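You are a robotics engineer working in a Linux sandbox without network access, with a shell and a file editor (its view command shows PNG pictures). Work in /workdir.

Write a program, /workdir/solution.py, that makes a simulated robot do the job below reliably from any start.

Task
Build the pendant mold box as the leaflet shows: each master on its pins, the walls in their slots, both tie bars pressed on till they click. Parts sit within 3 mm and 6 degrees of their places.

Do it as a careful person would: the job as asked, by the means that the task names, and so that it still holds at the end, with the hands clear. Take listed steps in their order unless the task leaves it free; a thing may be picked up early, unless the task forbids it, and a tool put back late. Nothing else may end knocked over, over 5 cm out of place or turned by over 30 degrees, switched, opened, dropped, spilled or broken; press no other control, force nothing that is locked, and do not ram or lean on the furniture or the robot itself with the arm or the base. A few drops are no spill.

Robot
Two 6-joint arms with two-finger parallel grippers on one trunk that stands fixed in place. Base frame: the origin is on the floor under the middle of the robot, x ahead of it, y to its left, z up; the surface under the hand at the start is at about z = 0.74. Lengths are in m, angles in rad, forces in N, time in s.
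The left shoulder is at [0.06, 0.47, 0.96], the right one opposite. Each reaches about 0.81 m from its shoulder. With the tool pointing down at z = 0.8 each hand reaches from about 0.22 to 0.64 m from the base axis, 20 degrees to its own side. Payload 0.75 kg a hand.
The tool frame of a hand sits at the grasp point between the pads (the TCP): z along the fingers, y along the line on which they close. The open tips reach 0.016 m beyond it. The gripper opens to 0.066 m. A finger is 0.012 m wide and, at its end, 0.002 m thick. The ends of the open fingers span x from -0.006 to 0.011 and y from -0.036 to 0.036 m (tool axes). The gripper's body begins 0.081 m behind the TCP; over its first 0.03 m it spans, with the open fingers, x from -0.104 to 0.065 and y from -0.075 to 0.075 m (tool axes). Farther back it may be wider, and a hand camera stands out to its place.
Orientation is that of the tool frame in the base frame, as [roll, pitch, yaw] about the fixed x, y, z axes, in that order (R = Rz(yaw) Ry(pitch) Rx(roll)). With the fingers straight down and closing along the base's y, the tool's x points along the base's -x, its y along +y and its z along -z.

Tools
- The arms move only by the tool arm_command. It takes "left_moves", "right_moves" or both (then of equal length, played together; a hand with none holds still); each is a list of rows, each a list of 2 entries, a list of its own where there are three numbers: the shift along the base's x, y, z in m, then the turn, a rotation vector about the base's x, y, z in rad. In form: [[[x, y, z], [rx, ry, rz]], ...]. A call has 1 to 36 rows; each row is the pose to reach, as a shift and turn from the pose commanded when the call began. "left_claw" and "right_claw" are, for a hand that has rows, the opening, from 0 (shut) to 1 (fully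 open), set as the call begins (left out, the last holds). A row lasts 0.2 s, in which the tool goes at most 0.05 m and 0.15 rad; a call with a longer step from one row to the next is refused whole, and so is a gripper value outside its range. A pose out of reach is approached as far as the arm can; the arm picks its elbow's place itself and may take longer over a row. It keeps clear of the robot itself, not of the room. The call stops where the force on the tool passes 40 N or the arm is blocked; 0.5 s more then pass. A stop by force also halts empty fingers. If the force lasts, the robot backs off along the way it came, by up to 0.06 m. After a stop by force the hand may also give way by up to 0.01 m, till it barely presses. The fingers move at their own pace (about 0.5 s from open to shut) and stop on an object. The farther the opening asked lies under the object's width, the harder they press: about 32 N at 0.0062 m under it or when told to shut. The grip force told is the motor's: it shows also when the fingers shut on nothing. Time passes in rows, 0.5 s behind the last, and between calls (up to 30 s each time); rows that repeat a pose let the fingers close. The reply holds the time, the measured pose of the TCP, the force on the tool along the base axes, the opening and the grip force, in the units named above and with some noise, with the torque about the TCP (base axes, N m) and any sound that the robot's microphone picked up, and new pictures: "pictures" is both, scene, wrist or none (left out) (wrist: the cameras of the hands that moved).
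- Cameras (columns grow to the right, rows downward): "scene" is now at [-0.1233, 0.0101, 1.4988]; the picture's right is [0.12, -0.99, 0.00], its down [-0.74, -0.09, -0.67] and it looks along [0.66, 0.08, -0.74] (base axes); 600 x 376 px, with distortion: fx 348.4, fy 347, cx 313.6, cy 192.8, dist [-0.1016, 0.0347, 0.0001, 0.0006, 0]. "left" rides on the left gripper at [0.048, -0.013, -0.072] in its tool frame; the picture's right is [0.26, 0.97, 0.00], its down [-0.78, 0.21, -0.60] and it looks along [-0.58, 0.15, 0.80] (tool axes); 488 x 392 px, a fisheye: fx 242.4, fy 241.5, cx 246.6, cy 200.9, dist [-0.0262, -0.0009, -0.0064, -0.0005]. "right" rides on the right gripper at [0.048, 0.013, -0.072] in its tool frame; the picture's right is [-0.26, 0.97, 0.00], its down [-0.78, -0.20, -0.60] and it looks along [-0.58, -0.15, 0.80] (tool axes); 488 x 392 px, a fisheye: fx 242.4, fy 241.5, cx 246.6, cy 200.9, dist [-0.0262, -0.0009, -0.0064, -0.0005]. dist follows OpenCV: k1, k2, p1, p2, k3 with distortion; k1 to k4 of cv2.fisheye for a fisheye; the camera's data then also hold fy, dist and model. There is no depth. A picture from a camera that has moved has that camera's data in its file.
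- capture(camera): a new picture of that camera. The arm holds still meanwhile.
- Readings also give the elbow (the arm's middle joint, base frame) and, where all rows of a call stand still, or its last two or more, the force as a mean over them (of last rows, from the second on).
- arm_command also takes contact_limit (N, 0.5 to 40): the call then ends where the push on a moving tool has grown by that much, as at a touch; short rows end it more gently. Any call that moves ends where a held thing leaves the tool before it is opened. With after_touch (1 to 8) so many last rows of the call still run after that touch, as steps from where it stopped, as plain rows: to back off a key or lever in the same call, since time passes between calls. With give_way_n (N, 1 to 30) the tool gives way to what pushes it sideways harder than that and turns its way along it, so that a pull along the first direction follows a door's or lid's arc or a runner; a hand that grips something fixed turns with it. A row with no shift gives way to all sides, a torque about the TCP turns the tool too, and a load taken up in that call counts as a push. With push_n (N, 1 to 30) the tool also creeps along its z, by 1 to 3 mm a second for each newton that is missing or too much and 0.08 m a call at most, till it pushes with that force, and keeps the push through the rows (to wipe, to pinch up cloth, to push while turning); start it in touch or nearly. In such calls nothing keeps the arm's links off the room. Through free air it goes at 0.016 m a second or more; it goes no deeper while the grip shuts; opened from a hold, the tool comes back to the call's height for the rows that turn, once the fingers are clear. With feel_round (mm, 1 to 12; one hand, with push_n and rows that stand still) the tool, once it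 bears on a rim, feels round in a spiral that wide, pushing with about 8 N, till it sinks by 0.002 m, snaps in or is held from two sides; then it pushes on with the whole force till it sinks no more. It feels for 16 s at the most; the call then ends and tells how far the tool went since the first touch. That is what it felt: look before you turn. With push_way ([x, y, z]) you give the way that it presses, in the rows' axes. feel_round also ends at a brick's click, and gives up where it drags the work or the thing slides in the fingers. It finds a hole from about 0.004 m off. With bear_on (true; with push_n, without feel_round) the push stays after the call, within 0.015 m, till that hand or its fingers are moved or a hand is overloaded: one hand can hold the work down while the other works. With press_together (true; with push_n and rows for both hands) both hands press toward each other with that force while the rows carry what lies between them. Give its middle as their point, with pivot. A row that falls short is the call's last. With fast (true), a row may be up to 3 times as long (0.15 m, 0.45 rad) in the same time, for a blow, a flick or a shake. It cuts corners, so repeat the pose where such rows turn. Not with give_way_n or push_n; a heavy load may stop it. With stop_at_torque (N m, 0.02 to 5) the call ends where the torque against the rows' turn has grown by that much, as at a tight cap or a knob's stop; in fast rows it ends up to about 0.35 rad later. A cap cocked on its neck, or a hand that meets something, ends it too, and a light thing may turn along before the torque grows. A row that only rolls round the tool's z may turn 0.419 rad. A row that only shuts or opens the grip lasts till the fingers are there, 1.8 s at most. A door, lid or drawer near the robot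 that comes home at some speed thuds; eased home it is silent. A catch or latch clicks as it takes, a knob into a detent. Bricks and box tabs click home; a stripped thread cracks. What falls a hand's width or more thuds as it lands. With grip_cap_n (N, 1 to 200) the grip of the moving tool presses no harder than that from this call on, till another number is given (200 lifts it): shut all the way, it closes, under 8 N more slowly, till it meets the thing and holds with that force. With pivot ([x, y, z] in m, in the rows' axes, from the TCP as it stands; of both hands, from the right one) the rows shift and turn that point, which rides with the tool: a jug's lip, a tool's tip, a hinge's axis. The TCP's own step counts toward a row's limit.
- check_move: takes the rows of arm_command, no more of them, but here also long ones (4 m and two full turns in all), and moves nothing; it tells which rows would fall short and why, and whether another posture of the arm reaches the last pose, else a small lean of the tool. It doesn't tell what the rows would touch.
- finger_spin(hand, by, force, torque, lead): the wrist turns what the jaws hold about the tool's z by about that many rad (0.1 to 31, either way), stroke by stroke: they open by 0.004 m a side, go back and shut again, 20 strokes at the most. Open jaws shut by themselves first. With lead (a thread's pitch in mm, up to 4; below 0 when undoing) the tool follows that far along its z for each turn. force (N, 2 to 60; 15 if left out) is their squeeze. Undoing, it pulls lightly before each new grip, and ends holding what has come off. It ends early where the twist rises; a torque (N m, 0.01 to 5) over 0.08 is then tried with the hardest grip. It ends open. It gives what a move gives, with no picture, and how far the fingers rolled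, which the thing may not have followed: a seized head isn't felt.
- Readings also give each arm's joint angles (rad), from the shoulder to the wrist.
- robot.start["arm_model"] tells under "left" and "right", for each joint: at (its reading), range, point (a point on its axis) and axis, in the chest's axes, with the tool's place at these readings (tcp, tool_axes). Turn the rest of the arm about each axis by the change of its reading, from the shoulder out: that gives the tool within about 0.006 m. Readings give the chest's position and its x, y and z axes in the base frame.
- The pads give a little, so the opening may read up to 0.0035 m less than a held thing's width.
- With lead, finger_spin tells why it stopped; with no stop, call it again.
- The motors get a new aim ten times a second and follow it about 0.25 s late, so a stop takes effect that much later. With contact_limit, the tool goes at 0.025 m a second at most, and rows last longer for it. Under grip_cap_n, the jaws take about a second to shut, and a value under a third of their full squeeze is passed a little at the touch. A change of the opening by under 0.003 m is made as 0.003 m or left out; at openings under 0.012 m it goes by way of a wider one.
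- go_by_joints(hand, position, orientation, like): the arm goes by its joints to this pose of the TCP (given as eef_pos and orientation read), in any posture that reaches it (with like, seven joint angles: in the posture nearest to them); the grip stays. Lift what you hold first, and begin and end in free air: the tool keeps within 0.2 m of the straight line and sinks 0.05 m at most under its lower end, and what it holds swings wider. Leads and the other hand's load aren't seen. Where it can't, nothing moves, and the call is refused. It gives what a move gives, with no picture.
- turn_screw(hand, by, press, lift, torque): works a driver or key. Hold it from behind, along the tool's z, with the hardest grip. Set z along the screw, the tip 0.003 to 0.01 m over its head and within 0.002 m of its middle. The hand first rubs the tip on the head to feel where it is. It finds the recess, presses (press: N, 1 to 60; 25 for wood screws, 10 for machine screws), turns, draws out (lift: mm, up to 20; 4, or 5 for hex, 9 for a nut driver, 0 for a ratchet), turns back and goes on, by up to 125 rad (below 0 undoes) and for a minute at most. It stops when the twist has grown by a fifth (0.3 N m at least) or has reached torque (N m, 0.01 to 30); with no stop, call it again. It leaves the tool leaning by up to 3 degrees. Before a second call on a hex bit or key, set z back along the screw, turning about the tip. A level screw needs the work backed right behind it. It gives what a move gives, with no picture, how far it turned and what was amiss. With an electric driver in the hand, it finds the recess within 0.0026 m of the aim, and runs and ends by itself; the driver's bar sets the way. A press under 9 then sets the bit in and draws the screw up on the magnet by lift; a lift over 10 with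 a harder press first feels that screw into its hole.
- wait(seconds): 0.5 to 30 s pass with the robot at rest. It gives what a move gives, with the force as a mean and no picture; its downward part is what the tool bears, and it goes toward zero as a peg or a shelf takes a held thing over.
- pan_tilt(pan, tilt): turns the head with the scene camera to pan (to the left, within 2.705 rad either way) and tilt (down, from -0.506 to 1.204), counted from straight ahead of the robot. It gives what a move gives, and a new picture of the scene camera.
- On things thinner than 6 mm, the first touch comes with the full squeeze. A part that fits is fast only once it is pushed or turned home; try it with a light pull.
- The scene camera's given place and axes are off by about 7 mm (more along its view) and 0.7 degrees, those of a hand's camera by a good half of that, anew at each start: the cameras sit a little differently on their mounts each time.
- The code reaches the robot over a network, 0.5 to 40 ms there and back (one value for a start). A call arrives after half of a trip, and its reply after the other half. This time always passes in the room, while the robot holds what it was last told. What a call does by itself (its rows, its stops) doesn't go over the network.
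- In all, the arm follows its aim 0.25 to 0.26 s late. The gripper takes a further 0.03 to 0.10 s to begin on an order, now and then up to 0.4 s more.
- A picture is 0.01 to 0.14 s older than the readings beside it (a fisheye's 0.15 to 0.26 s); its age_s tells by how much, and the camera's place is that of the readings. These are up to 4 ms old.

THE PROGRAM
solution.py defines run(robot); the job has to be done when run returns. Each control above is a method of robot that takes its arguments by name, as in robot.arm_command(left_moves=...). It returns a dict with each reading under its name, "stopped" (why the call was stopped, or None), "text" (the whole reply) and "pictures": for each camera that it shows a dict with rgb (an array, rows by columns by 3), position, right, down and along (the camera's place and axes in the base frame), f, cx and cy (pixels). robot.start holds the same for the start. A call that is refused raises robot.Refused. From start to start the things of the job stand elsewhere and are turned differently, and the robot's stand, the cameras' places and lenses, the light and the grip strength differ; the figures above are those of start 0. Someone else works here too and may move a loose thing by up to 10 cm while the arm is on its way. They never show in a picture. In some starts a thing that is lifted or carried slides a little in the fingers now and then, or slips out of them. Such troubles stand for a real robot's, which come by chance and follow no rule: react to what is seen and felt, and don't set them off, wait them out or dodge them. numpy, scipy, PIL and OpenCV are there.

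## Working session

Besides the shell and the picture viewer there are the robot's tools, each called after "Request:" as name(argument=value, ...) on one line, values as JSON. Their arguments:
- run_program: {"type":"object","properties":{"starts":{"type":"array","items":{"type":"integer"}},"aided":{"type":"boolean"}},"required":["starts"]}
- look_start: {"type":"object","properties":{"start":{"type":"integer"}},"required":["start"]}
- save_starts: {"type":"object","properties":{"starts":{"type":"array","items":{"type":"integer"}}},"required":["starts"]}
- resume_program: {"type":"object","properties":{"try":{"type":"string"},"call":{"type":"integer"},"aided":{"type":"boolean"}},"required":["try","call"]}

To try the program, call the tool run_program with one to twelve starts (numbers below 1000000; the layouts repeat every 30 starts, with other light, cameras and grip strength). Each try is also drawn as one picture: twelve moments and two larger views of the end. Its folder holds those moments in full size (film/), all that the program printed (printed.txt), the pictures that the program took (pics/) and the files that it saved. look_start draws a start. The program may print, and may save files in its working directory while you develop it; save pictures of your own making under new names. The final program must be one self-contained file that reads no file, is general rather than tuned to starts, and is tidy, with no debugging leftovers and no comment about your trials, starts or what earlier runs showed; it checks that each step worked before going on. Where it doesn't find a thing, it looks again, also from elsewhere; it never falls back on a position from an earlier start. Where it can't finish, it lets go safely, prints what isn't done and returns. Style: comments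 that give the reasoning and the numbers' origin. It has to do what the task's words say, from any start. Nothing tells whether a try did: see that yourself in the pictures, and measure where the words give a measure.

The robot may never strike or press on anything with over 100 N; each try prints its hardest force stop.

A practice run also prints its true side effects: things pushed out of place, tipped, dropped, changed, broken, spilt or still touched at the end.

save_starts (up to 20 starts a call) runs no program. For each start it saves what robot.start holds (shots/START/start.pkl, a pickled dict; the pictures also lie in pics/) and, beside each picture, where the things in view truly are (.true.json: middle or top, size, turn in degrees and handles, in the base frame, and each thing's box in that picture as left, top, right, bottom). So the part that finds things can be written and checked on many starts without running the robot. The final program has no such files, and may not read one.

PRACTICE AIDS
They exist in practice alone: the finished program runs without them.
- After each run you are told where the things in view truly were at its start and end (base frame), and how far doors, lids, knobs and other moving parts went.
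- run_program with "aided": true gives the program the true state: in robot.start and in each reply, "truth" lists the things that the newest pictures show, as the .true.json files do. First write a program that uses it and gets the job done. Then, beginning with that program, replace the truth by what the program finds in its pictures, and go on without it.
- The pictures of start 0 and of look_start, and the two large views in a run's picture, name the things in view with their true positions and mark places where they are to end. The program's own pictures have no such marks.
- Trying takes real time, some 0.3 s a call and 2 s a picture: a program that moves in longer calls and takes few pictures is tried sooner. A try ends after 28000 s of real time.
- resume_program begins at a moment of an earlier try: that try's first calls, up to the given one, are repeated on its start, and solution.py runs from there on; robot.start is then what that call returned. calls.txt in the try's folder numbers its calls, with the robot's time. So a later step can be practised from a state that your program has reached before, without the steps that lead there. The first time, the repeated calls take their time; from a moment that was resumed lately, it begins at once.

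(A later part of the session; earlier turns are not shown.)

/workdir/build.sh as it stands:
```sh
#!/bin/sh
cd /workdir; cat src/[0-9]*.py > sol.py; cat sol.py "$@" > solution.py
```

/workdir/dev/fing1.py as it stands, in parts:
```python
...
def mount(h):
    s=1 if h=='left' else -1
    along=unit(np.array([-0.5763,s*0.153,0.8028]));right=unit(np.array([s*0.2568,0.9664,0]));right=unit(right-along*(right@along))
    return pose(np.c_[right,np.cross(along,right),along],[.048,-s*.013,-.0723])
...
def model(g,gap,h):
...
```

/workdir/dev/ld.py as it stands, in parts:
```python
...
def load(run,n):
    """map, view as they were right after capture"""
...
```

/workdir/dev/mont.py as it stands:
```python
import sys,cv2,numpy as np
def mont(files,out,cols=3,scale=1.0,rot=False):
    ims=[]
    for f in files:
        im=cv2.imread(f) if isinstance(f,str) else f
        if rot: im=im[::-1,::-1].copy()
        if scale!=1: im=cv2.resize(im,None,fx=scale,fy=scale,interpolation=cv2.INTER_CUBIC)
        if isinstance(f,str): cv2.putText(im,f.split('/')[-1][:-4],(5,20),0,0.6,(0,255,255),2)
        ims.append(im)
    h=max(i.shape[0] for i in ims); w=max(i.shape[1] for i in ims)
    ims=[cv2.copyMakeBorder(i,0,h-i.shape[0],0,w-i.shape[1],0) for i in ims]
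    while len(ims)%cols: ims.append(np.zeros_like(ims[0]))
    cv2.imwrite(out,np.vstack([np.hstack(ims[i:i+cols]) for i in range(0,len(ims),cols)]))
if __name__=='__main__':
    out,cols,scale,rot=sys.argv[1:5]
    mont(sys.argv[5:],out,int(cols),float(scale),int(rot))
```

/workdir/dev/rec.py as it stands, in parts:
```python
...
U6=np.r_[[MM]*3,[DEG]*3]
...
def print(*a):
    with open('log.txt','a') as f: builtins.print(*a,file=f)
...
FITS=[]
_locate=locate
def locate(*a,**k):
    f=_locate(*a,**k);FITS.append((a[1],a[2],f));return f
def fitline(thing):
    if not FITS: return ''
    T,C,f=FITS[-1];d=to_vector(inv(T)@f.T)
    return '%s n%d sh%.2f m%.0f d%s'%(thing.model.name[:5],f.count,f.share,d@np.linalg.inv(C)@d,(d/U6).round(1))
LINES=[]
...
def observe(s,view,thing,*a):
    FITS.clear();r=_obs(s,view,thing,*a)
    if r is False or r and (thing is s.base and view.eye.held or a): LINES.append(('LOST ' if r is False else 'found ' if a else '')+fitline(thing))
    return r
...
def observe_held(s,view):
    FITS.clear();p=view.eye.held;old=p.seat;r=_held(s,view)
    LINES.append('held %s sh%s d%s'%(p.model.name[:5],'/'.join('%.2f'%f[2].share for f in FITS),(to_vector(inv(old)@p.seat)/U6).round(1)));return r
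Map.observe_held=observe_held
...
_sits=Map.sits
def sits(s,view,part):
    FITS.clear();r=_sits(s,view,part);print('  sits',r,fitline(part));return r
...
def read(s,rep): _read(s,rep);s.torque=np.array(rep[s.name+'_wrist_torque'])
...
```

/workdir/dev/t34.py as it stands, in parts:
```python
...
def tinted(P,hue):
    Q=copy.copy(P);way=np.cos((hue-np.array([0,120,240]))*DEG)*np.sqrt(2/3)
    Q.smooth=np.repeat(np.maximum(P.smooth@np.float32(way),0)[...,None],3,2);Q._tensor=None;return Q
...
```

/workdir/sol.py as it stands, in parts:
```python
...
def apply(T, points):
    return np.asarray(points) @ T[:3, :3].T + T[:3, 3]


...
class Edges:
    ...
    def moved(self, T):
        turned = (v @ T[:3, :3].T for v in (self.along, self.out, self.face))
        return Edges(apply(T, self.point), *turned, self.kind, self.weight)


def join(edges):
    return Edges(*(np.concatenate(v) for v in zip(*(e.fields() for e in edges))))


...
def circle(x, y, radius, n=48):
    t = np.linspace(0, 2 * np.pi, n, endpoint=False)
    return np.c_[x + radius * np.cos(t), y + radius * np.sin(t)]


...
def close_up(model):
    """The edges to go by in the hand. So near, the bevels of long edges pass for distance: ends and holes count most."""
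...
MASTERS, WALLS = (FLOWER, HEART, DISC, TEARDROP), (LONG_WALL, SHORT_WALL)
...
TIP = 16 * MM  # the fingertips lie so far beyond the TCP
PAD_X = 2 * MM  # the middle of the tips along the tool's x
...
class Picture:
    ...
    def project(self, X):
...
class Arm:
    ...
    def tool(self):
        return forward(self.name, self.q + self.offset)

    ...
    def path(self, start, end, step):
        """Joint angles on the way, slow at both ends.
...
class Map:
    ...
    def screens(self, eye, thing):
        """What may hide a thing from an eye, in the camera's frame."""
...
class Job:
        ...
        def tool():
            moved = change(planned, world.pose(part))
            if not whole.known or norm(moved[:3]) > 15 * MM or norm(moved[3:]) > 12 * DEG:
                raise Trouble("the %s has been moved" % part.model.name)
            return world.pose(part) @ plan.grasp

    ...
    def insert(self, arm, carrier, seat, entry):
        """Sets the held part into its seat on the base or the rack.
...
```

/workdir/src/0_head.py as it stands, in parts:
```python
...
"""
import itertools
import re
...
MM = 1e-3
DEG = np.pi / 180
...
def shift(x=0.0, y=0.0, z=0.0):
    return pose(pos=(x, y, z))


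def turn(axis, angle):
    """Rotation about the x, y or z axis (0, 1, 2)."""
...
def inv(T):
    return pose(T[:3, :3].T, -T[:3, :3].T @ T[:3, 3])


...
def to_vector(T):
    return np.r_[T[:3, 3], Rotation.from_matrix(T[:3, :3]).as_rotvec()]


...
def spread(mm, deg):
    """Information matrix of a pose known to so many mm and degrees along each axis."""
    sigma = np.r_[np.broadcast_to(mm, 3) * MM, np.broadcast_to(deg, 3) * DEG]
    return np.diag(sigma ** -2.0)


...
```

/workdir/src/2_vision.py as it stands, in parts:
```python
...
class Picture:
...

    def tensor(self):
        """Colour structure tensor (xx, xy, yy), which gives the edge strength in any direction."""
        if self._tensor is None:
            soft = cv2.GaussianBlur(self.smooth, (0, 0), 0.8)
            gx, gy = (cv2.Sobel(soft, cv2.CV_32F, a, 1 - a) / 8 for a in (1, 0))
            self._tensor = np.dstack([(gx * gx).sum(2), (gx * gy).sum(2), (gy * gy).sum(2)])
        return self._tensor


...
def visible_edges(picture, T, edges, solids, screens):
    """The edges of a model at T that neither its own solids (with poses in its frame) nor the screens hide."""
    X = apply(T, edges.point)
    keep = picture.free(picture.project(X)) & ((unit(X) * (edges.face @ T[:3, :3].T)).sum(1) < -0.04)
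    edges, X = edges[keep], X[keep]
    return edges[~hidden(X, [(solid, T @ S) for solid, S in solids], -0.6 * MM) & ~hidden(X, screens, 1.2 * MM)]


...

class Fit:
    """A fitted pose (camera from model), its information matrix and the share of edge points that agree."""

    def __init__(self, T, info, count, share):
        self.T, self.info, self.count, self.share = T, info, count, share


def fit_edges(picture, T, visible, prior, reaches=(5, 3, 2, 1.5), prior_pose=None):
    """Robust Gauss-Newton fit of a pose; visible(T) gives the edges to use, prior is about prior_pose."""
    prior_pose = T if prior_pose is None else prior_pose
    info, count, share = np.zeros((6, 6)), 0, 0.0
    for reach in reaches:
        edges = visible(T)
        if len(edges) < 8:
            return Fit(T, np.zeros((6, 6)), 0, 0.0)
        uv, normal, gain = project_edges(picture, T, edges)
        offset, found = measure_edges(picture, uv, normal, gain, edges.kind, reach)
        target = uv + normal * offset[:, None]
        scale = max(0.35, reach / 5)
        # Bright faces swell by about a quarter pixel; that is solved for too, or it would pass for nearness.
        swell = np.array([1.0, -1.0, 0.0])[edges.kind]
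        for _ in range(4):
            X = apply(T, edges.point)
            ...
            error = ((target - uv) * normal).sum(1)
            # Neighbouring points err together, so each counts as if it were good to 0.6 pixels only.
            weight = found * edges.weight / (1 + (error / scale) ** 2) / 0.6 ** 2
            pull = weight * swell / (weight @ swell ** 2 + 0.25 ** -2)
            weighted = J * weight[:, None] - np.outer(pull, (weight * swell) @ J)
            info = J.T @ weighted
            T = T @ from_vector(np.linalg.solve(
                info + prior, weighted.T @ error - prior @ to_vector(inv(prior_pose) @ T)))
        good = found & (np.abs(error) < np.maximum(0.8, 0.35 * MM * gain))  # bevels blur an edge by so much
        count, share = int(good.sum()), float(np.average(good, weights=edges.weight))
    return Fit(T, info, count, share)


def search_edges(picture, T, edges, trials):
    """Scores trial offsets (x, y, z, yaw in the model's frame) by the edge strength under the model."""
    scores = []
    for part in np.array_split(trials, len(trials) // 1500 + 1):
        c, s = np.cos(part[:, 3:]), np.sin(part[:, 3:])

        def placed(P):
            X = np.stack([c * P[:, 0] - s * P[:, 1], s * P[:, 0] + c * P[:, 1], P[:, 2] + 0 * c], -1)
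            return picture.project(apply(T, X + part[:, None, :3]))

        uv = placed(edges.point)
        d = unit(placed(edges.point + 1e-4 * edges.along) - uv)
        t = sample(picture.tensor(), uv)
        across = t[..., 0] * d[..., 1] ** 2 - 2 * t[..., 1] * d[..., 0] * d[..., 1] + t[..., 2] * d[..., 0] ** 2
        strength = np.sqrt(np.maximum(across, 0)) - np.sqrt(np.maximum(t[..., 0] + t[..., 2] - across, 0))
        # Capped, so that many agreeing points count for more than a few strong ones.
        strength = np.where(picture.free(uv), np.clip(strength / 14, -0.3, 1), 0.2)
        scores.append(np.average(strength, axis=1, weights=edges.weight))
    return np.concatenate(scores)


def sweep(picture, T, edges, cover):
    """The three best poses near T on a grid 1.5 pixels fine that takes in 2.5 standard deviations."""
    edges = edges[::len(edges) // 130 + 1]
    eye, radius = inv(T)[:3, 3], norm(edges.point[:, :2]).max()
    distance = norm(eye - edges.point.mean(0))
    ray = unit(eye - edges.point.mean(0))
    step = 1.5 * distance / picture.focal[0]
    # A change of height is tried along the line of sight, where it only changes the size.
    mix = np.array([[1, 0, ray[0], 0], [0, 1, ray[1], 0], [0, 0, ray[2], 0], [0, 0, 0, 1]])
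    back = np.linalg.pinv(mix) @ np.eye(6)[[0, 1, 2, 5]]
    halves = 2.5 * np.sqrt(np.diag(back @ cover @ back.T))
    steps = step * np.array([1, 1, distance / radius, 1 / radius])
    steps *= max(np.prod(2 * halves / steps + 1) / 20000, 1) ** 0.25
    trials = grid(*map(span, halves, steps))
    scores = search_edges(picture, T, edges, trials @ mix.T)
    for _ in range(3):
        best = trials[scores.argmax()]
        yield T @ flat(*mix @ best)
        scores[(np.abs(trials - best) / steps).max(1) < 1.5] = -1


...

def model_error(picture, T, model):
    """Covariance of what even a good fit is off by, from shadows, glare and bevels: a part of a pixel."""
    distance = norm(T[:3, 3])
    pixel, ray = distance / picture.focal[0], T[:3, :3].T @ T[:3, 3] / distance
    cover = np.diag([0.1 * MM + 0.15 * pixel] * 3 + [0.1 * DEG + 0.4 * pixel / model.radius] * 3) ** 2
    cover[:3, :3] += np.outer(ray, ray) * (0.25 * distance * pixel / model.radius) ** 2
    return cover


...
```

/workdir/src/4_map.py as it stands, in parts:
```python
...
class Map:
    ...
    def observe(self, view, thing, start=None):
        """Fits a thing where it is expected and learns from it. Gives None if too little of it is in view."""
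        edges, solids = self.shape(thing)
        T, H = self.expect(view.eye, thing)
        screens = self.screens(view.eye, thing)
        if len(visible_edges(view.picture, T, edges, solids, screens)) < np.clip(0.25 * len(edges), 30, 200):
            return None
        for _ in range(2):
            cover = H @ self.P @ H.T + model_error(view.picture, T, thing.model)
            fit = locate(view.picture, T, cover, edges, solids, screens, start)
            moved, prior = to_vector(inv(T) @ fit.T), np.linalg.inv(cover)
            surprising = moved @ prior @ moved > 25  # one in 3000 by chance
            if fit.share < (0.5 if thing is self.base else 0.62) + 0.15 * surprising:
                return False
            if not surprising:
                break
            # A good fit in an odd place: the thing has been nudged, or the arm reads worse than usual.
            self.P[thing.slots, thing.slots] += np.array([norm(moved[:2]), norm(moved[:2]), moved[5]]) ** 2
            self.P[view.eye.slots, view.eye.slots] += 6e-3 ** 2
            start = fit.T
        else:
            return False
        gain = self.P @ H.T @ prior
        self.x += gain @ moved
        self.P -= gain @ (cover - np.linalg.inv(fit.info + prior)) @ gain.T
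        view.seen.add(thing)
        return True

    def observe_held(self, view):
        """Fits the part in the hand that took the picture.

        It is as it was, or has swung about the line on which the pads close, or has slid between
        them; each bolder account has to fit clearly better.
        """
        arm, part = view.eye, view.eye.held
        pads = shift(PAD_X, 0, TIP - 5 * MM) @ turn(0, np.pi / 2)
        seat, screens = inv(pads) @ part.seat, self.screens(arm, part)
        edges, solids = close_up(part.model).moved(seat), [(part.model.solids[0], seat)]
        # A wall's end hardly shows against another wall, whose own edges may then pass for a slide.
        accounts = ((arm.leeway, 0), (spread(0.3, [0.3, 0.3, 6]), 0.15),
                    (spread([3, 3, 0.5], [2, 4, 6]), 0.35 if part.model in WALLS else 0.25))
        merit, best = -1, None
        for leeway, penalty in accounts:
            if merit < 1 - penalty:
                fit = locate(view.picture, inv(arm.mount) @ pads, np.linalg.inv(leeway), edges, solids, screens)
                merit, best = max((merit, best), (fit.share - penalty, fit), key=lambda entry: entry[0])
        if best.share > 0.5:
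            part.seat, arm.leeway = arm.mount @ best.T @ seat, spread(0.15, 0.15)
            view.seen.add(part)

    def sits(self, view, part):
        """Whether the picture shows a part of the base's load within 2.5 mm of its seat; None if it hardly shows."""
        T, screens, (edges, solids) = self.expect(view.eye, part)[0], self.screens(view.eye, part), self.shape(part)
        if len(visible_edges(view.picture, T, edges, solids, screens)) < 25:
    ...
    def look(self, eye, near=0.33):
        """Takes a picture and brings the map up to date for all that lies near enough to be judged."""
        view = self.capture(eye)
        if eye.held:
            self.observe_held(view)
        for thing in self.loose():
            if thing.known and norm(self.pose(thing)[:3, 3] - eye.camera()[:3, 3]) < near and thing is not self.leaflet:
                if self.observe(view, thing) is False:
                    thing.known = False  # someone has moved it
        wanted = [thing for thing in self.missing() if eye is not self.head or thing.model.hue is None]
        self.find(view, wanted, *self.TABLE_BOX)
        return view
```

```bash
cd /workdir && python3 - <<'E'
s=open('src/2_vision.py').read()
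s=s.replace('''    def tensor(self):''','''    def tinted(self, hue):
        """A copy that shows only how much of this hue (degrees) there is."""
        other = copy.copy(self)
        tint = self.smooth @ np.float32(np.cos((hue - np.array([0, 120, 240])) * DEG))
        other.smooth, other._tensor = np.dstack([np.maximum(tint, 0)] * 2), None
        return other

    def tensor(self):''')
s=s.replace('''def sweep(picture, T, edges, cover):
    """The three best poses near T on a grid 1.5 pixels fine that takes in 2.5 standard deviations."""''','''def sweep(picture, T, edges, cover, count):
    """The best poses near T on a grid 1.5 pixels fine that takes in 2.5 standard deviations."""''')
s=s.replace("    for _ in range(3):\n        best = trials","    for _ in range(count):\n        best = trials")
old=s[s.index('def locate('):s.index('def model_error')]
new='''def locate(picture, T, cover, edges, solids, screens, start=None, hue=None):
    """Fits a shape that is expected at T with this covariance; if it isn't right there, sweeps for it.

    A wide sweep goes by the shape's hue, as it would otherwise catch on the background.
    """
    def visible(at):
        return visible_edges(picture, at, edges, solids, screens)

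    prior = np.linalg.inv(cover)
    fit = fit_edges(picture, T if start is None else start, visible, prior, prior_pose=T)
    if fit.share < 0.88 and len(visible(T)) >= 8:
        wide = hue is not None
        for guess in sweep(picture.tinted(hue) if wide else picture, T, visible(T), cover, 6 if wide else 3):
            fit = max(fit, fit_edges(picture, guess, visible, prior, (3, 2, 1.5, 1.5), T), key=lambda f: f.share)
            if fit.share > 0.88 or fit.share < 0.45 and not wide:  # settled, or nothing like it
                break
    return fit


'''
s=s.replace(old,new)
s=s.replace("count, share = int(good.sum()), float(np.average(good, weights=edges.weight))","count, share = int(good.sum()), float(np.average(good, weights=edges.weight));Fit.last=good.mean()")
s=s.replace("self.T, self.info, self.count, self.share = T, info, count, share","self.T, self.info, self.count, self.share = T, info, count, share;self.plain=getattr(Fit,'last',0) if count else 0")
open('src/2_vision.py','w').write(s)
s=open('src/0_head.py').read()
s=s.replace("import itertools","import copy\nimport itertools")
open('src/0_head.py','w').write(s)
E
./build.sh dev/rec.py
cat > dev/t36.py <<'E'
# all accounts on held looks where "still" is poor
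import sys,re,glob,copy;sys.path.insert(0,'/workdir/dev')
from ld import *
ACC=[spread(0.3,[0.3,0.3,6]),spread([3,3,.5],[2,4,6]),spread([8,8,.4],[1,1,14])]
for f in sorted(glob.glob('/workdir/runs/%s*/log.txt'%sys.argv[1])):
    run=f.split('/')[-2];seat=None;n=0
    for l in open(f):
        if l.startswith('PICK'): seat=None;kind=l.split()[2];n=0
        g=re.match(r'  L(\d+)\[.*held',l)
        if not g or kind not in sys.argv[2]: continue
        n+=1
        if n>12: continue
        m,v=load(run,int(g.group(1)));arm=v.eye;part=arm.held
        if seat is None: seat,doubt=part.seat,spread(2,[2,5,1]) if part.model in MASTERS else spread([1.5,1.2,1],[1,1.5,.2])
        pads=shift(PAD_X,0,TIP-5*MM)@turn(0,np.pi/2);s=inv(pads)@seat;screens=m.screens(arm,part)
        edges,solids=close_up(part.model).moved(s),[(part.model.solids[0],s)];T=inv(arm.mount)@pads
        fits=[locate(v.picture,T,np.linalg.inv(doubt),edges,solids,screens)]
        sc=lambda f:(f.share+f.plain)/2
        if sc(fits[0])<.8:
            fits+=[locate(v.picture,T,np.linalg.inv(a),edges,solids,screens,hue=part.model.hue if k==2 else None) for k,a in enumerate(ACC)]
        k=np.argmax([sc(f)-p for f,p in zip(fits,(0,.12,.2,.24))])
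        if len(fits)>1 and max(map(sc,fits))>sc(fits[0])+.08:
            print(run[2:3]+run[9:],kind[:2],g.group(1),' '.join(('*' if j==k else '')+'%.0f/%.0f'%(100*f.share,100*f.plain)+('[%.0f %.0f %.1f]'%tuple((to_vector(inv(T)@f.T)/U6)[[0,1,5]]) if j else '') for j,f in enumerate(fits)))
        if sc(fits[k])>.5: seat,doubt=arm.mount@fits[k].T@s,spread(.15,.15)
E
python3 dev/t36.py 020 "long short" & python3 dev/t36.py 019 "long short" > /tmp/o19; wait; cat /tmp/o19
```

```text
020 sh 81 *68/86 71/64[0 0 -2.4] 91/85[7 -1 6.4] 77/87[-0 -0 0.4]
022 lo 63 40/63 *91/86[0 -0 4.2] 89/85[5 -0 6.1] 92/87[0 -1 4.0]
022 sh 81 *85/67 84/66[0 -0 -0.4] 84/65[0 -0 -0.4] 89/79[-0 1 0.8]
022 sh 83 *79/68 82/69[-0 0 0.3] 86/77[-0 0 0.4] 89/78[-0 0 0.4]
022 sh 84 *71/78 82/79[-0 -0 0.7] 87/83[-0 -0 0.8] 86/81[-0 -0 0.7]
023 lo 46 28/20 27/18[-0 0 -0.6] *57/32[-3 -7 -14.2] 54/34[13 -2 -34.3]
023 lo 47 11/20 *56/30[0 -0 -11.9] 49/33[9 -1 3.0] 59/30[11 -12 2.6]
023 lo 48 10/17 22/19[-0 -0 -13.6] *63/38[0 -13 -15.3] 52/33[8 -18 9.4]
025 lo 44 60/37 42/32[1 0 -8.5] *87/69[1 3 -10.3] 88/75[1 11 -15.4]
025 lo 45 17/34 59/49[0 0 -5.1] *75/67[1 5 -8.4] 70/68[1 8 -8.9]
025 lo 46 25/50 78/60[-1 0 -0.1] 86/75[-1 2 -0.9] *92/89[-0 1 0.4]
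025 lo 47 61/66 *89/72[-0 0 -1.0] 90/73[-0 1 -1.4] 90/73[-0 1 -1.3]
025 lo 50 52/53 *90/73[-0 0 -2.5] 87/69[-0 0 -2.6] 90/73[-0 0 -2.7]
025 lo 52 49/49 *88/69[-0 0 -2.0] 90/80[-0 -1 -1.6] 86/67[-0 -1 -1.3]
028 lo 54 73/86 *96/92[1 0 -1.0] 87/83[1 0 -1.2] 87/84[1 0 -1.2]
028 lo 65 28/39 *89/85[0 -0 6.3] 93/86[0 -0 6.3] 91/85[1 -0 8.9]
028 lo 68 *75/76 78/81[0 -0 0.5] 89/82[1 0 1.2] 89/82[1 -0 1.4]
036 lo 63 49/66 *88/82[0 -0 2.4] 89/83[0 0 2.4] 89/83[0 0 2.4]
036 lo 74 67/66 77/75[1 -0 1.9] *98/97[1 0 2.3] 97/94[1 0 2.5]
036 sh 79 43/44 76/61[0 0 -1.0] 80/73[1 2 -1.2] *84/81[1 5 -1.5]
036 sh 87 *84/70 86/74[0 0 -0.5] 91/83[0 2 -0.7] 92/86[0 3 -0.7]
036 sh 89 *73/67 85/77[0 0 -1.2] 87/80[1 2 -1.4] 87/81[1 2 -1.5]
036 sh 90 66/46 72/55[0 0 0.0] *88/80[2 0 4.9] 89/82[0 2 1.6]
041 lo 60 45/78 *92/88[-0 -0 2.7] 92/88[-0 0 3.0] 92/88[-0 0 3.0]
079 lo 84 81/68 85/74[-0 0 0.8] *96/94[0 1 0.0] 96/94[0 2 -0.0]
079 sh 100 *84/76 84/76[0 0 -0.0] 88/90[-0 0 -2.4] 88/88[0 -0 -0.4]
910 sh 97 *66/77 84/82[0 0 0.7] 84/82[0 0 0.7] 84/82[0 0 0.7]
910 sh 100 24/43 *91/86[0 -0 5.5] 90/84[0 1 4.7] 92/87[0 0 5.2]
910 sh 111 *68/75 77/64[0 -0 2.9] 85/77[1 -0 -1.8] 83/74[4 -0 -3.6]
913 lo 58 58/69 86/73[1 0 -0.7] 84/77[0 0 0.4] *91/94[0 -0 2.2]
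913 lo 62 *75/82 88/89[-0 -0 0.8] 87/87[-0 0 0.8] 87/88[-0 0 0.8]
913 lo 63 68/86 *93/93[-0 -0 0.6] 93/92[-0 -0 0.6] 93/93[-0 -0 0.6]
913 sh 87 69/83 *91/89[0 0 -1.0] 94/90[0 -0 -1.0] 96/92[1 -0 -0.9]
913 sh 97 63/78 *92/82[0 0 -0.7] 92/83[0 -0 -0.7] 91/81[0 0 -0.7]
913 sh 98 62/71 *94/88[-0 -0 0.8] 94/89[-0 -0 0.8] 94/88[-0 -0 0.8]
914 lo 53 65/84 *90/87[-1 -0 0.4] 96/94[0 -0 0.6] 96/94[0 -0 0.7]
915 lo 57 *71/82 76/83[0 0 -0.7] 82/89[0 0 -0.6] 82/89[0 1 -0.7]
915 lo 59 40/35 *95/91[0 -0 7.6] 99/98[0 1 7.0] 100/100[0 1 7.3]
915 lo 71 *86/68 89/71[0 0 -0.8] 96/92[0 -0 -1.2] 96/92[0 -0 -1.2]
915 lo 72 16/28 93/80[0 -0 -4.8] *97/94[0 -0 -4.9] 98/95[0 -0 -4.9]
915 sh 82 36/63 *97/95[0 0 1.6] 97/95[0 0 1.2] 98/96[0 0 1.2]
915 sh 91 61/66 *81/70[-0 0 -1.2] 78/81[-0 -1 -1.3] 73/66[-0 -0 -1.0]
915 sh 92 *83/62 83/63[0 -0 1.7] 92/86[0 -1 -1.9] 86/77[-0 -2 3.2]
915 sh 93 *83/62 86/68[-0 -0 1.2] 86/77[0 -1 -0.3] 87/78[-0 -1 1.2]
915 sh 94 59/51 60/52[-0 0 0.6] *88/78[5 0 -7.5] 66/66[-0 0 0.9]
915 sh 95 56/55 *82/68[0 -0 5.3] 83/70[1 -1 0.9] 89/81[-5 -3 8.9]
915 sh 96 *79/65 80/65[0 -0 1.4] 85/75[3 1 -7.4] 89/81[-3 1 -2.5]
915 sh 97 *81/67 67/62[0 -0 1.1] 89/80[-6 -0 2.1] 90/81[-4 1 -3.4]
916 lo 55 *81/77 86/86[-0 0 -1.4] 91/86[-0 0 -0.7] 86/76[1 1 -4.2]
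917 lo 66 37/61 84/72[-0 0 -6.7] *90/84[-1 0 -4.4] 86/85[-1 1 -4.4]
917 lo 71 52/76 86/77[0 -0 2.2] *93/88[1 1 1.1] 92/87[1 0 1.2]
917 lo 73 46/76 *88/78[-0 0 -3.1] 86/76[4 1 -7.1] 86/85[-1 -0 -1.4]
918 lo 50 63/77 *92/86[-0 0 0.5] 98/96[-0 1 0.2] 96/93[-0 2 -0.0]
918 lo 51 *80/80 81/81[-0 0 -0.0] 85/90[0 1 -0.5] 85/89[0 2 -0.6]
918 sh 79 *74/60 78/61[0 0 -0.0] 82/68[-0 1 -0.6] 84/70[-0 3 -1.2]
918 sh 80 67/54 67/55[0 -0 -0.0] *86/77[0 1 -1.6] 85/76[1 2 -3.0]
97 lo 49 49/39 79/64[-1 -0 -4.3] *90/80[-1 1 -4.8] 88/75[-1 2 -5.2]
97 lo 55 35/60 81/71[0 -0 1.2] 85/78[1 -0 0.4] *94/91[0 -0 3.0]
97 lo 60 29/60 *87/73[-0 0 -3.8] 84/76[-0 0 -3.9] 86/80[-0 1 -3.9]
97 lo 61 *76/70 89/77[-0 -0 0.4] 88/77[-0 -0 0.5] 88/77[-0 -0 0.5]
97 sh 77 80/68 *90/84[0 0 -0.9] 88/89[0 1 -1.1] 88/90[0 1 -0.5]
98 lo 69 30/32 *85/78[0 0 7.5] 86/79[1 0 6.0] 88/82[1 0 6.3]
98 lo 72 25/35 69/55[0 -0 7.7] *82/74[1 -0 5.4] 82/74[1 -0 5.5]
98 lo 73 *59/71 83/68[0 0 -1.1] 80/68[1 0 -1.2] 85/70[-1 0 1.1]
98 lo 84 62/69 *89/77[0 0 1.1] 89/78[0 0 1.0] 89/77[0 0 1.0]
98 lo 87 48/57 *95/89[0 0 2.7] 97/94[0 0 2.6] 98/96[0 0 2.5]
98 lo 88 27/38 *84/73[0 0 4.0] 86/77[0 0 3.2] 84/74[0 1 3.7]
98 lo 90 *68/68 86/73[-0 -0 0.5] 86/75[-0 -0 0.5] 85/74[-0 -0 0.5]
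98 lo 91 *76/59 75/57[0 -0 0.7] 86/79[1 -0 -0.4] 86/77[1 -0 -0.5]
```

```bash
cd /workdir && cat > dev/t37.py <<'E'
# zoom on the held part: run:look ... (red = as recorded before the look, after the look in yellow)
import sys;sys.path.insert(0,'/workdir/dev')
from ld import *
ims=[]
for a in sys.argv[1:]:
    run,n=a.split(':');m,v=load(run,int(n));arm=v.eye;part=arm.held;P=v.picture;S=3
    im=cv2.resize(P.rgb[...,::-1],None,fx=S,fy=S,interpolation=cv2.INTER_CUBIC)
    T=inv(arm.mount)@part.seat;e=visible_edges(P,T,part.model.edges,[(part.model.solids[0],np.eye(4))],m.screens(arm,part))
    for u in P.project(apply(T,e.point)): cv2.circle(im,tuple(int(x) for x in np.round((u*S+(S-1)/2)*8)),9,(0,0,255),-1,cv2.LINE_AA,3)
    ims.append(im[0:850,600:960])
cv2.imwrite('/workdir/v/a.png',np.hstack(ims))
E
python3 dev/t37.py 020_start36:78 020_start36:79 020_start36:87 020_start36:90 019_start15:94; grep -E "L(7[89]|8[0-9]|9[01])\[|borne\[(2[89]|3[0-4])" runs/020_start36/log.txt | cut -c1-100
```

```text
  L78[291] l 1.1s seen:ra,sh | held short sh0.74/0.76 d[ 0.7 -0.1  0.1 -0.1  0.  -0.1]
  L79[294] l 1.7s seen:ba,sh | held short sh0.59/0.62/0.87 d[ 0.  0. -0.  0.  0.  0.] | base n851 sh
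  L80[296] l 0.9s seen:ba,sh | held short sh0.55/0.64/0.88 d[ 0.  0. -0.  0. -0.  0.] | base n850 sh
  L81[298] l 1.3s seen:ba,sh | held short sh0.59/0.68/0.91 d[ 0.  0.  0.  0. -0.  0.] | base n825 sh
  L82[301] l 1.3s seen:ba,sh | held short sh0.59/0.68/0.87 d[ 0.  0. -0.  0. -0.  0.] | base n772 sh
  borne[308] [-0.1 -1.1  3.7 -0.1 -0.2 -0.2] lag5.1 F[-2.  2. 15.] gap3.8
  L83[312] l 0.6s seen:ba | 
  L84[316] l 0.0s seen:ra | 
  L85[319] l 0.2s seen:ra | 
  L86[324] l 1.1s seen:sh | held short sh0.81/0.80 d[ 0.2 -0.3 -0.1 -0.5 -0.  -0.2]
  L87[327] l 1.2s seen:ba,sh | held short sh0.74/0.82 d[-0.   0.1 -0.  -0.  -0.   0. ] | base n796 s
  L88[329] l 0.5s seen:ba,sh | held short sh0.73/0.89 d[ 0.7  0.1 -0.2 -0.1 -0.8 -0. ] | base n695 s
  L89[332] l 0.8s seen:ba,sh | held short sh0.85/0.85 d[ 0. -0. -0. -0. -0. -0.] | base n660 sh0.72 
  L90[335] l 1.0s seen:ba,sh | held short sh0.73/0.86 d[ 0.1  0.1 -0.  -0.   0.   0. ] | base n636 s
  borne[341] [ 1.  -0.5  3.8 -0.1 -0.4  0. ] lag0.6 F[0. 2. 7.] gap3.8
  L91[345] l 0.7s seen:ba | 
```

View /workdir/v/a.png

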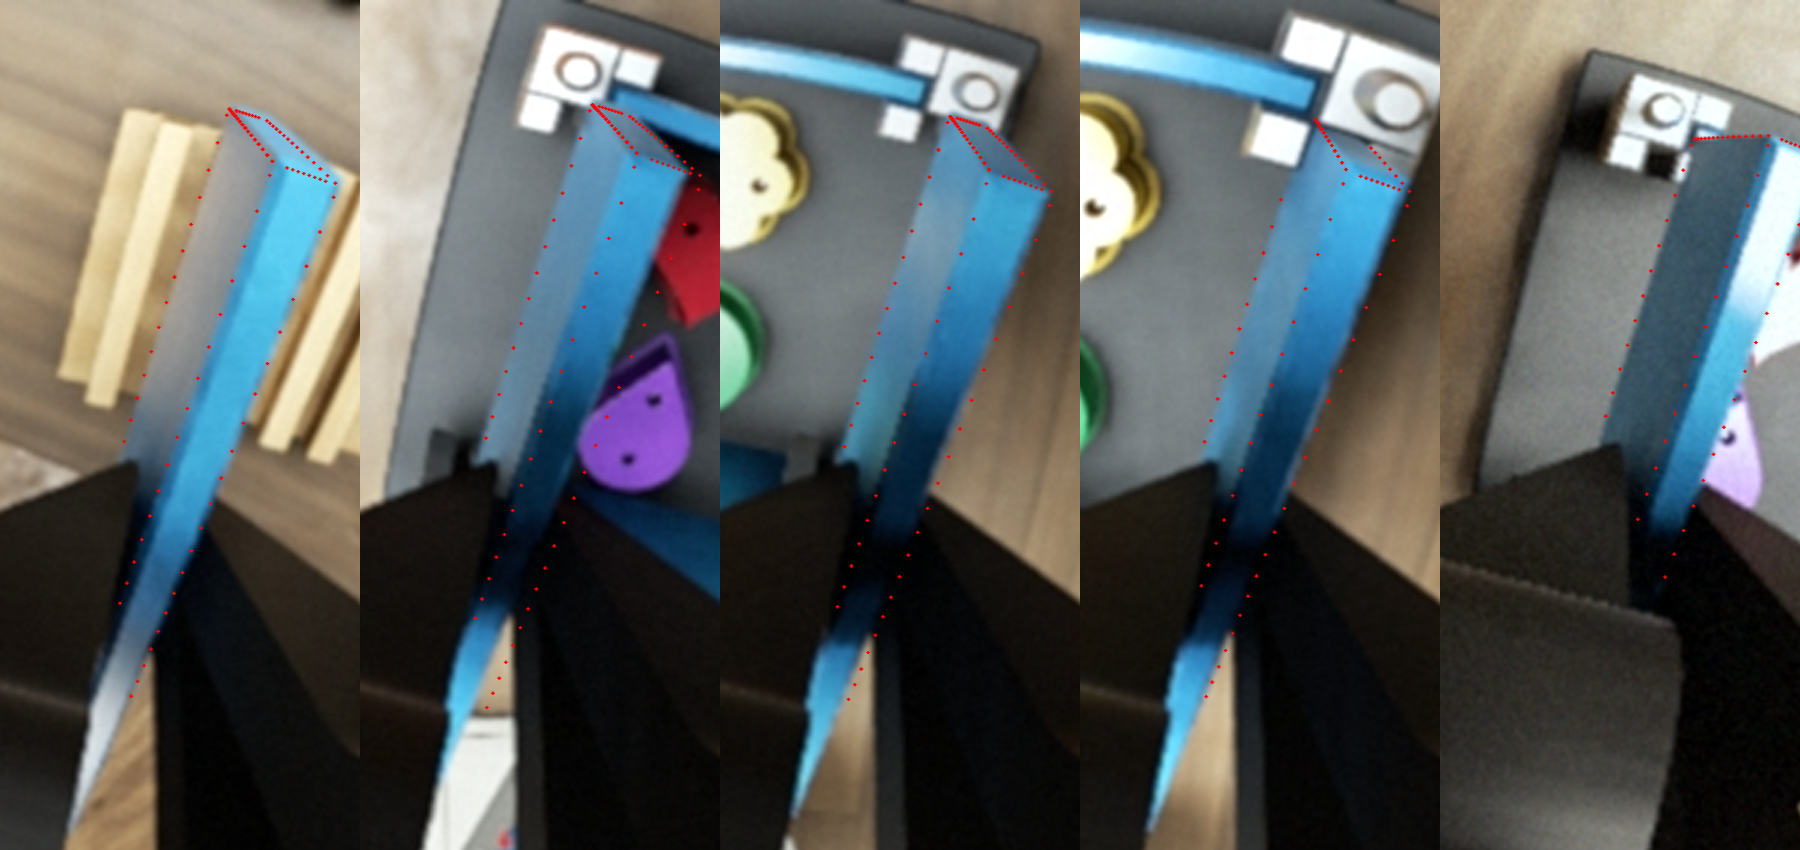

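```bash
cd /workdir && python3 - <<'E'
s=open('dev/t36.py').read()
s=s.replace("ACC=[spread(0.3,[0.3,0.3,6]),spread([3,3,.5],[2,4,6]),spread([8,8,.4],[1,1,14])]","WACC=[spread(0.3,[0.3,0.3,6]),spread([.7,4,.4],[1,1,5]),spread([2.5,8,.4],[1,1,14])];FACC=[spread(0.3,[0.3,0.3,6]),spread([3,3,.5],[2,4,6]),spread([3,4,.5],[2,4,16])]")
s=s.replace("pads=shift(PAD_X,0,TIP-5*MM)@turn(0,np.pi/2);","ACC=WACC if part.model in WALLS else FACC;tl=arm.tool();pads=shift(PAD_X,0,TIP-5*MM)@turn(1,np.arctan2(-tl[2,0],-tl[2,2]))@turn(0,np.pi/2);")
s=s.replace("if k==2 else None","if k==2 and part.model in WALLS else None").replace("(0,.12,.2,.24)","(0,.1,.15,.24)")
s=s.replace("if len(fits)>1 and max(map(sc,fits))>sc(fits[0])+.08:","if k or len(fits)>1 and max(map(sc,fits))>sc(fits[0])+.15 or sc(fits[0])<.6:")
open('dev/t36.py','w').write(s)
E
python3 dev/t36.py 020 "long short" & python3 dev/t36.py 019 "long short" > /tmp/o19; wait; grep " sh " /tmp/o19
```

```text
022 lo 63 40/63 *91/86[0 -0 4.2] 87/82[4 5 8.9] 92/87[0 -1 4.0]
023 lo 46 28/20 36/25[0 0 2.8] *62/40[1 -11 -12.3] 53/36[1 -11 -12.4]
023 lo 47 32/23 35/23[-0 -0 -0.8] *57/31[-1 -6 4.3] 51/30[-2 0 0.2]
023 lo 48 12/17 44/34[1 0 -0.9] *59/40[0 4 -4.5] 62/35[1 -0 -1.7]
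025 lo 44 50/36 38/31[0 0 -8.5] *86/68[0 4 -10.8] 90/79[-2 10 -13.2]
025 lo 45 16/32 64/53[0 0 -5.3] *74/66[-0 5 -8.3] 74/70[-1 6 -9.1]
025 lo 46 49/52 77/58[-1 -0 -0.2] *80/65[-1 -0 -0.1] 81/76[-1 1 -0.7]
025 lo 50 52/53 *88/70[-0 0 -2.5] 87/68[-0 -0 -2.4] 87/71[0 -0 -2.2]
025 lo 52 50/51 *86/66[-0 -0 -2.0] 86/66[0 -0 -1.9] 86/67[0 -1 -1.5]
028 lo 65 27/38 *89/85[0 0 6.3] 92/85[0 0 6.3] 93/86[0 -0 6.3]
036 lo 63 49/66 *88/82[0 -0 2.4] 89/83[0 0 2.3] 89/83[0 0 2.3]
036 lo 74 67/66 77/76[1 -0 2.2] *94/90[1 -1 2.1] 97/94[1 -0 2.5]
036 sh 79 43/44 74/63[0 0 -1.0] *82/79[0 5 -1.4] 87/82[-0 6 -1.4]
036 sh 90 68/49 80/67[0 0 2.0] *88/80[2 0 5.1] 89/82[0 2 1.5]
041 lo 60 44/77 *91/86[-0 -0 2.7] 92/88[-0 0 2.8] 93/89[-0 0 3.0]
079 lo 84 *81/68 85/75[-0 0 0.8] 88/88[0 1 0.6] 94/91[0 1 0.5]
910 sh 97 66/77 *84/82[0 0 0.7] 84/82[-0 0 0.7] 84/82[-0 0 0.7]
910 sh 100 24/43 *91/86[0 0 5.4] 93/88[0 1 4.9] 93/88[0 1 4.9]
913 sh 87 69/82 *94/90[0 0 -1.0] 95/91[0 0 -1.0] 96/92[1 -0 -0.9]
913 sh 97 63/78 *92/83[0 0 -0.7] 91/81[0 1 -0.8] 91/81[0 0 -0.7]
913 sh 98 62/71 *94/88[-0 -0 0.8] 93/87[-0 -1 0.9] 94/88[-0 -1 0.8]
915 sh 82 36/63 *97/95[0 0 1.6] 98/96[0 0 1.3] 98/96[0 0 1.3]
915 sh 91 61/66 *80/69[-0 0 -1.2] 86/68[-0 -0 -0.7] 79/66[-0 -0 -1.0]
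915 sh 94 *59/51 60/52[-0 0 0.6] 67/68[-0 0 0.8] 71/62[0 -2 -3.3]
915 sh 95 77/51 86/68[0 -0 1.9] *90/83[-0 -1 1.7] 90/83[-0 -2 1.7]
918 sh 80 66/53 69/58[0 0 -0.0] *84/74[0 2 -2.5] 85/76[0 2 -3.2]
97 sh 77 80/68 *90/84[0 0 -0.9] 92/87[0 1 -1.1] 88/89[0 1 -0.5]
```

```bash
cd /workdir && python3 dev/t36.py 020 "flower heart disc teardrop tie" & cd /workdir; python3 dev/t36.py 019 "flower heart disc teardrop tie" > /tmp/o19; wait; cat /tmp/o19
```

```text
022 fl 21 77/71 83/76[0 -0 0.3] *91/92[0 -1 -0.4] 91/92[0 -1 -0.4]
022 he 29 63/61 68/66[-0 -0 -1.5] *85/85[-1 0 -1.4] 85/85[-1 0 -1.5]
022 he 31 62/62 *81/82[-0 -0 2.0] 85/86[-0 -0 2.1] 84/85[-0 -0 2.2]
023 he 23 78/77 *93/93[-0 -0 3.9] 97/97[0 -0 3.4] 97/97[0 -0 3.4]
023 te 37 71/74 82/83[-0 0 0.3] *90/90[-0 0 0.4] 90/90[-0 0 0.4]
025 fl 14 53/48 *79/78[-1 -0 -1.6] 81/85[-3 1 -1.1] 81/86[-3 1 -1.1]
025 di 29 64/67 66/71[0 0 0.9] *90/84[0 -1 -2.6] 90/85[0 -1 -2.7]
025 te 37 70/64 77/72[0 -0 1.7] *84/82[0 -1 -0.8] 84/81[0 -1 -0.8]
027 fl 12 11/11 69/73[1 2 0.1] *77/79[0 4 1.3] 78/80[0 4 1.4]
027 di 31 65/73 64/73[0 -0 -1.0] *93/95[0 -0 -2.5] 93/95[0 -0 -2.7]
028 he 23 70/72 80/82[0 -0 1.2] *88/89[0 -1 0.3] 88/89[0 -1 0.4]
028 di 38 80/78 *92/92[0 -0 0.6] 89/89[0 -0 0.6] 89/89[0 -0 0.6]
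029 he 25 73/74 *87/88[0 -0 0.8] 89/90[0 -0 0.5] 88/89[0 -0 0.5]
029 te 43 12/12 32/32[-2 -1 -1.0] *98/97[-4 1 3.8] 98/97[-4 1 3.9]
036 fl 18 77/79 *91/91[-0 -0 0.5] 91/92[0 -0 0.4] 92/93[0 -0 0.4]
036 he 25 48/48 74/75[1 -0 5.7] *85/85[1 -0 -1.0] 85/86[1 -0 -1.5]
036 te 47 59/59 69/66[0 0 6.3] *84/82[1 -0 -2.1] 84/82[1 -0 -2.2]
041 fl 13 56/56 66/67[0 -0 0.6] *77/80[0 -0 0.4] 77/80[0 -0 0.4]
913 fl 14 *57/62 47/52[-0 -1 -0.6] 58/64[0 -2 -1.1] 59/64[0 -2 -1.0]
913 fl 15 48/54 55/59[0 -0 0.1] *65/70[0 -0 0.2] 65/70[0 -0 0.2]
913 fl 20 54/60 *85/87[1 1 -2.1] 84/86[0 3 -1.3] 84/86[0 3 -1.3]
913 te 44 63/61 69/68[-0 -0 -1.3] *93/90[-1 0 0.3] 93/89[-1 0 0.3]
915 fl 18 61/59 75/74[0 -0 0.3] *88/89[0 -1 -0.0] 88/89[0 -1 -0.0]
915 di 35 69/68 *82/81[0 -0 0.9] 86/83[1 -1 0.5] 85/83[1 -1 0.5]
917 he 24 74/72 79/77[0 -0 0.1] *90/91[1 -1 -0.0] 90/91[1 -1 -0.0]
918 he 20 52/54 57/60[1 0 -0.0] *73/76[1 0 0.5] 73/76[1 0 0.5]
918 he 24 67/68 75/76[0 -0 -0.6] *88/88[1 -1 -1.2] 87/88[1 -1 -1.3]
918 di 30 68/67 67/68[0 -0 -0.1] *83/86[1 -1 -0.5] 83/86[1 -1 -0.5]
918 di 32 75/75 *86/89[-0 0 0.9] 86/88[-0 0 0.9] 86/88[-0 0 0.9]
918 ti 93 49/63 *84/86[-0 0 -2.3] 89/91[-0 1 -2.0] 89/91[-0 1 -2.0]
918 ti 104 84/65 88/75[-0 0 -0.4] *97/94[-1 3 0.9] 96/92[-1 3 0.9]
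96 he 28 79/73 *95/95[-0 -0 2.8] 94/93[0 -0 2.7] 94/93[0 -0 2.9]
96 he 34 74/72 86/85[-0 -0 2.7] *91/90[0 -0 3.1] 90/89[0 -0 3.4]
97 he 24 44/43 58/59[-1 0 -10.6] *80/84[-1 1 -4.7] 79/83[-1 1 -4.9]
97 ti 94 *61/26 40/18[-0 -0 -1.6] 69/39[-1 -6 1.0] 70/43[-1 -4 -19.4]
97 ti 95 62/33 45/27[-1 -0 -2.1] *81/59[-1 -6 4.3] 74/49[-2 -5 -20.3]
97 ti 96 59/30 *71/63[-0 0 1.9] 66/58[-0 0 0.9] 66/58[-0 0 0.9]
```

```bash
cd /workdir && python3 - <<'E'
s=open('src/2_vision.py').read()
s=s.replace(";Fit.last=good.mean()","").replace(";self.plain=getattr(Fit,'last',0) if count else 0","")
old=s[s.index('class Fit:'):s.index('def fit_edges')]
new='''class Fit:
    """A fitted pose (camera from model), its information matrix, and the share of the edges that agree.

    `share` goes by the edges' weights, `plain` by their number.
    """

    def __init__(self, T, info=0.0, share=0.0, plain=0.0):
        self.T, self.info, self.share, self.plain = T, info, share, plain


'''
s=s.replace(old,new)
s=s.replace("    info, count, share = np.zeros((6, 6)), 0, 0.0\n","")
s=s.replace("return Fit(T, np.zeros((6, 6)), 0, 0.0)","return Fit(T)")
old=s[s.index("        good = found & (np.abs(error)"):s.index("def search_edges")]
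new='''    good = found & (np.abs(error) < np.maximum(0.8, 0.35 * MM * gain))  # bevels blur an edge by so much
    return Fit(T, info, np.average(good, weights=edges.weight), good.mean())


'''
s=s.replace(old,new)
open('src/2_vision.py','w').write(s)

s=open('src/4_map.py').read()
old=s[s.index('        arm, part = view.eye, view.eye.held\n'):s.index('    def sits(')]
new='''        arm, part = view.eye, view.eye.held
        down = -arm.tool()[2]
        pads = shift(PAD_X, 0, TIP - 5 * MM) @ turn(1, np.arctan2(down[0], down[2])) @ turn(0, np.pi / 2)  # y is down
        seat, screens = inv(pads) @ part.seat, self.screens(arm, part)
        edges, solids = close_up(part.model).moved(seat), [(part.model.solids[0], seat)]
        if part.model in WALLS:  # seen edge-on, and deep enough in the fingers to slide far
            bolder = (spread(0.3, [0.3, 0.3, 6]), 0.1, None), (spread([1.5, 7, 0.4], [1, 1, 12]), 0.16, part.model.hue)
        else:
            bolder = (spread(0.3, [0.3, 0.3, 6]), 0.15, None), (spread([3, 3, 0.5], [2, 4, 8]), 0.25, None)
        merit, best = 0.42, None
        for leeway, penalty, hue in ((arm.leeway, 0, None), *bolder):
            if merit < 0.95 - penalty:
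                fit = locate(view.picture, inv(arm.mount) @ pads, np.linalg.inv(leeway), edges, solids, screens, hue=hue)
                merit, best = max((merit, best), ((fit.share + fit.plain) / 2 - penalty, fit), key=lambda entry: entry[0])
        if best:
            part.seat, arm.leeway = arm.mount @ best.T @ seat, spread(0.15, 0.15)
            view.seen.add(part)

'''
s=s.replace(old,new)
s=s.replace("if fit.share < (0.5 if thing is self.base else 0.62) + 0.15 * surprising:","if fit.share < (0.5 if thing in (self.base, self.rack) else 0.62) + 0.15 * surprising:")
s=s.replace('''                if self.observe(view, thing) is False:
                    thing.known = False  # someone has moved it''','''                if self.observe(view, thing) is False and (thing is not self.rack or self.load(thing)):
                    thing.known = False  # someone has moved it''')
open('src/4_map.py','w').write(s)
s=open('dev/rec.py').read()
s=s.replace("'%s n%d sh%.2f m%.0f d%s'%(thing.model.name[:5],f.count,","'%s sh%.2f m%.0f d%s'%(thing.model.name[:5],")
s=s.replace("'/'.join('%.2f'%f[2].share for f in FITS)","'/'.join('%.2f'%((f[2].share+f[2].plain)/2) for f in FITS)")
open('dev/rec.py','w').write(s)
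E
./build.sh dev/rec.py; python3 dev/t25.py 020 "long short" | cut -c1-260 | grep -E "start(22|23|25|36|41|79)"
```

```text
start22 long  L51(82/86)[0.3 -0.5 0.0]....
start22 long  L59(90)[-1.4 0.2 0.2]... L63(40/91/92)[-2.0 2.0 4.2]...
start22 short  L70(91)[-0.0 0.5 0.2]......
start22 short  L80(80/84)[-0.7 -0.4 0.3]....
start23 long  L45(96)[-0.8 -1.0 0.2]???
start25 long  L44(50/38/87)[6.6 -15.4 -14.9] L45(35/77/81)[2.0 -1.5 -2.3] L46(48/93)[0.8 -0.6 -1.2] L47(28/89/92)[0.8 -1.0 -1.6].. L50(55/93/93)[1.7 -1.2 -2.6]. L52(54/90/91)[1.3 -1.0 -2.0].... L57(65/90/92)[0.8 -0.7 -1.3] L58(54/90/95)[0.5 -1.3 -1.6]...... L6
start36 long  L59(88)[0.3 0.5 -0.2]... L63(49/88/89)[-1.0 1.0 2.4]...
start36 long  L70(94)[-0.2 -0.0 0.0]... L74(67/77/97)[0.3 1.4 -2.4]
start36 short  L78(81/82)[0.8 0.2 -0.1] L79(43/74/88)[0.7 -5.6 -1.4]...
start36 short  L86(85)[0.5 0.3 -0.3]... L90(68/80/89)[-0.7 -1.8 1.7]
start41 long  L44(89)[0.7 -0.2 0.0]........
start41 long  L56(63/57/63)[-0.4 -0.3 0.0]... L60(44/91/93)[1.4 1.1 -2.7]..
start79 long  L72(94)[-0.9 -0.3 0.0]....
start79 long  L80(95)[1.0 -0.4 -0.0]... L84(81/85/96)[-0.2 -1.2 -0.1]
start79 short  L88(98)[-0.4 -1.1 0.2]....
start79 short  L96(94)[0.2 -0.2 0.0]....
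```

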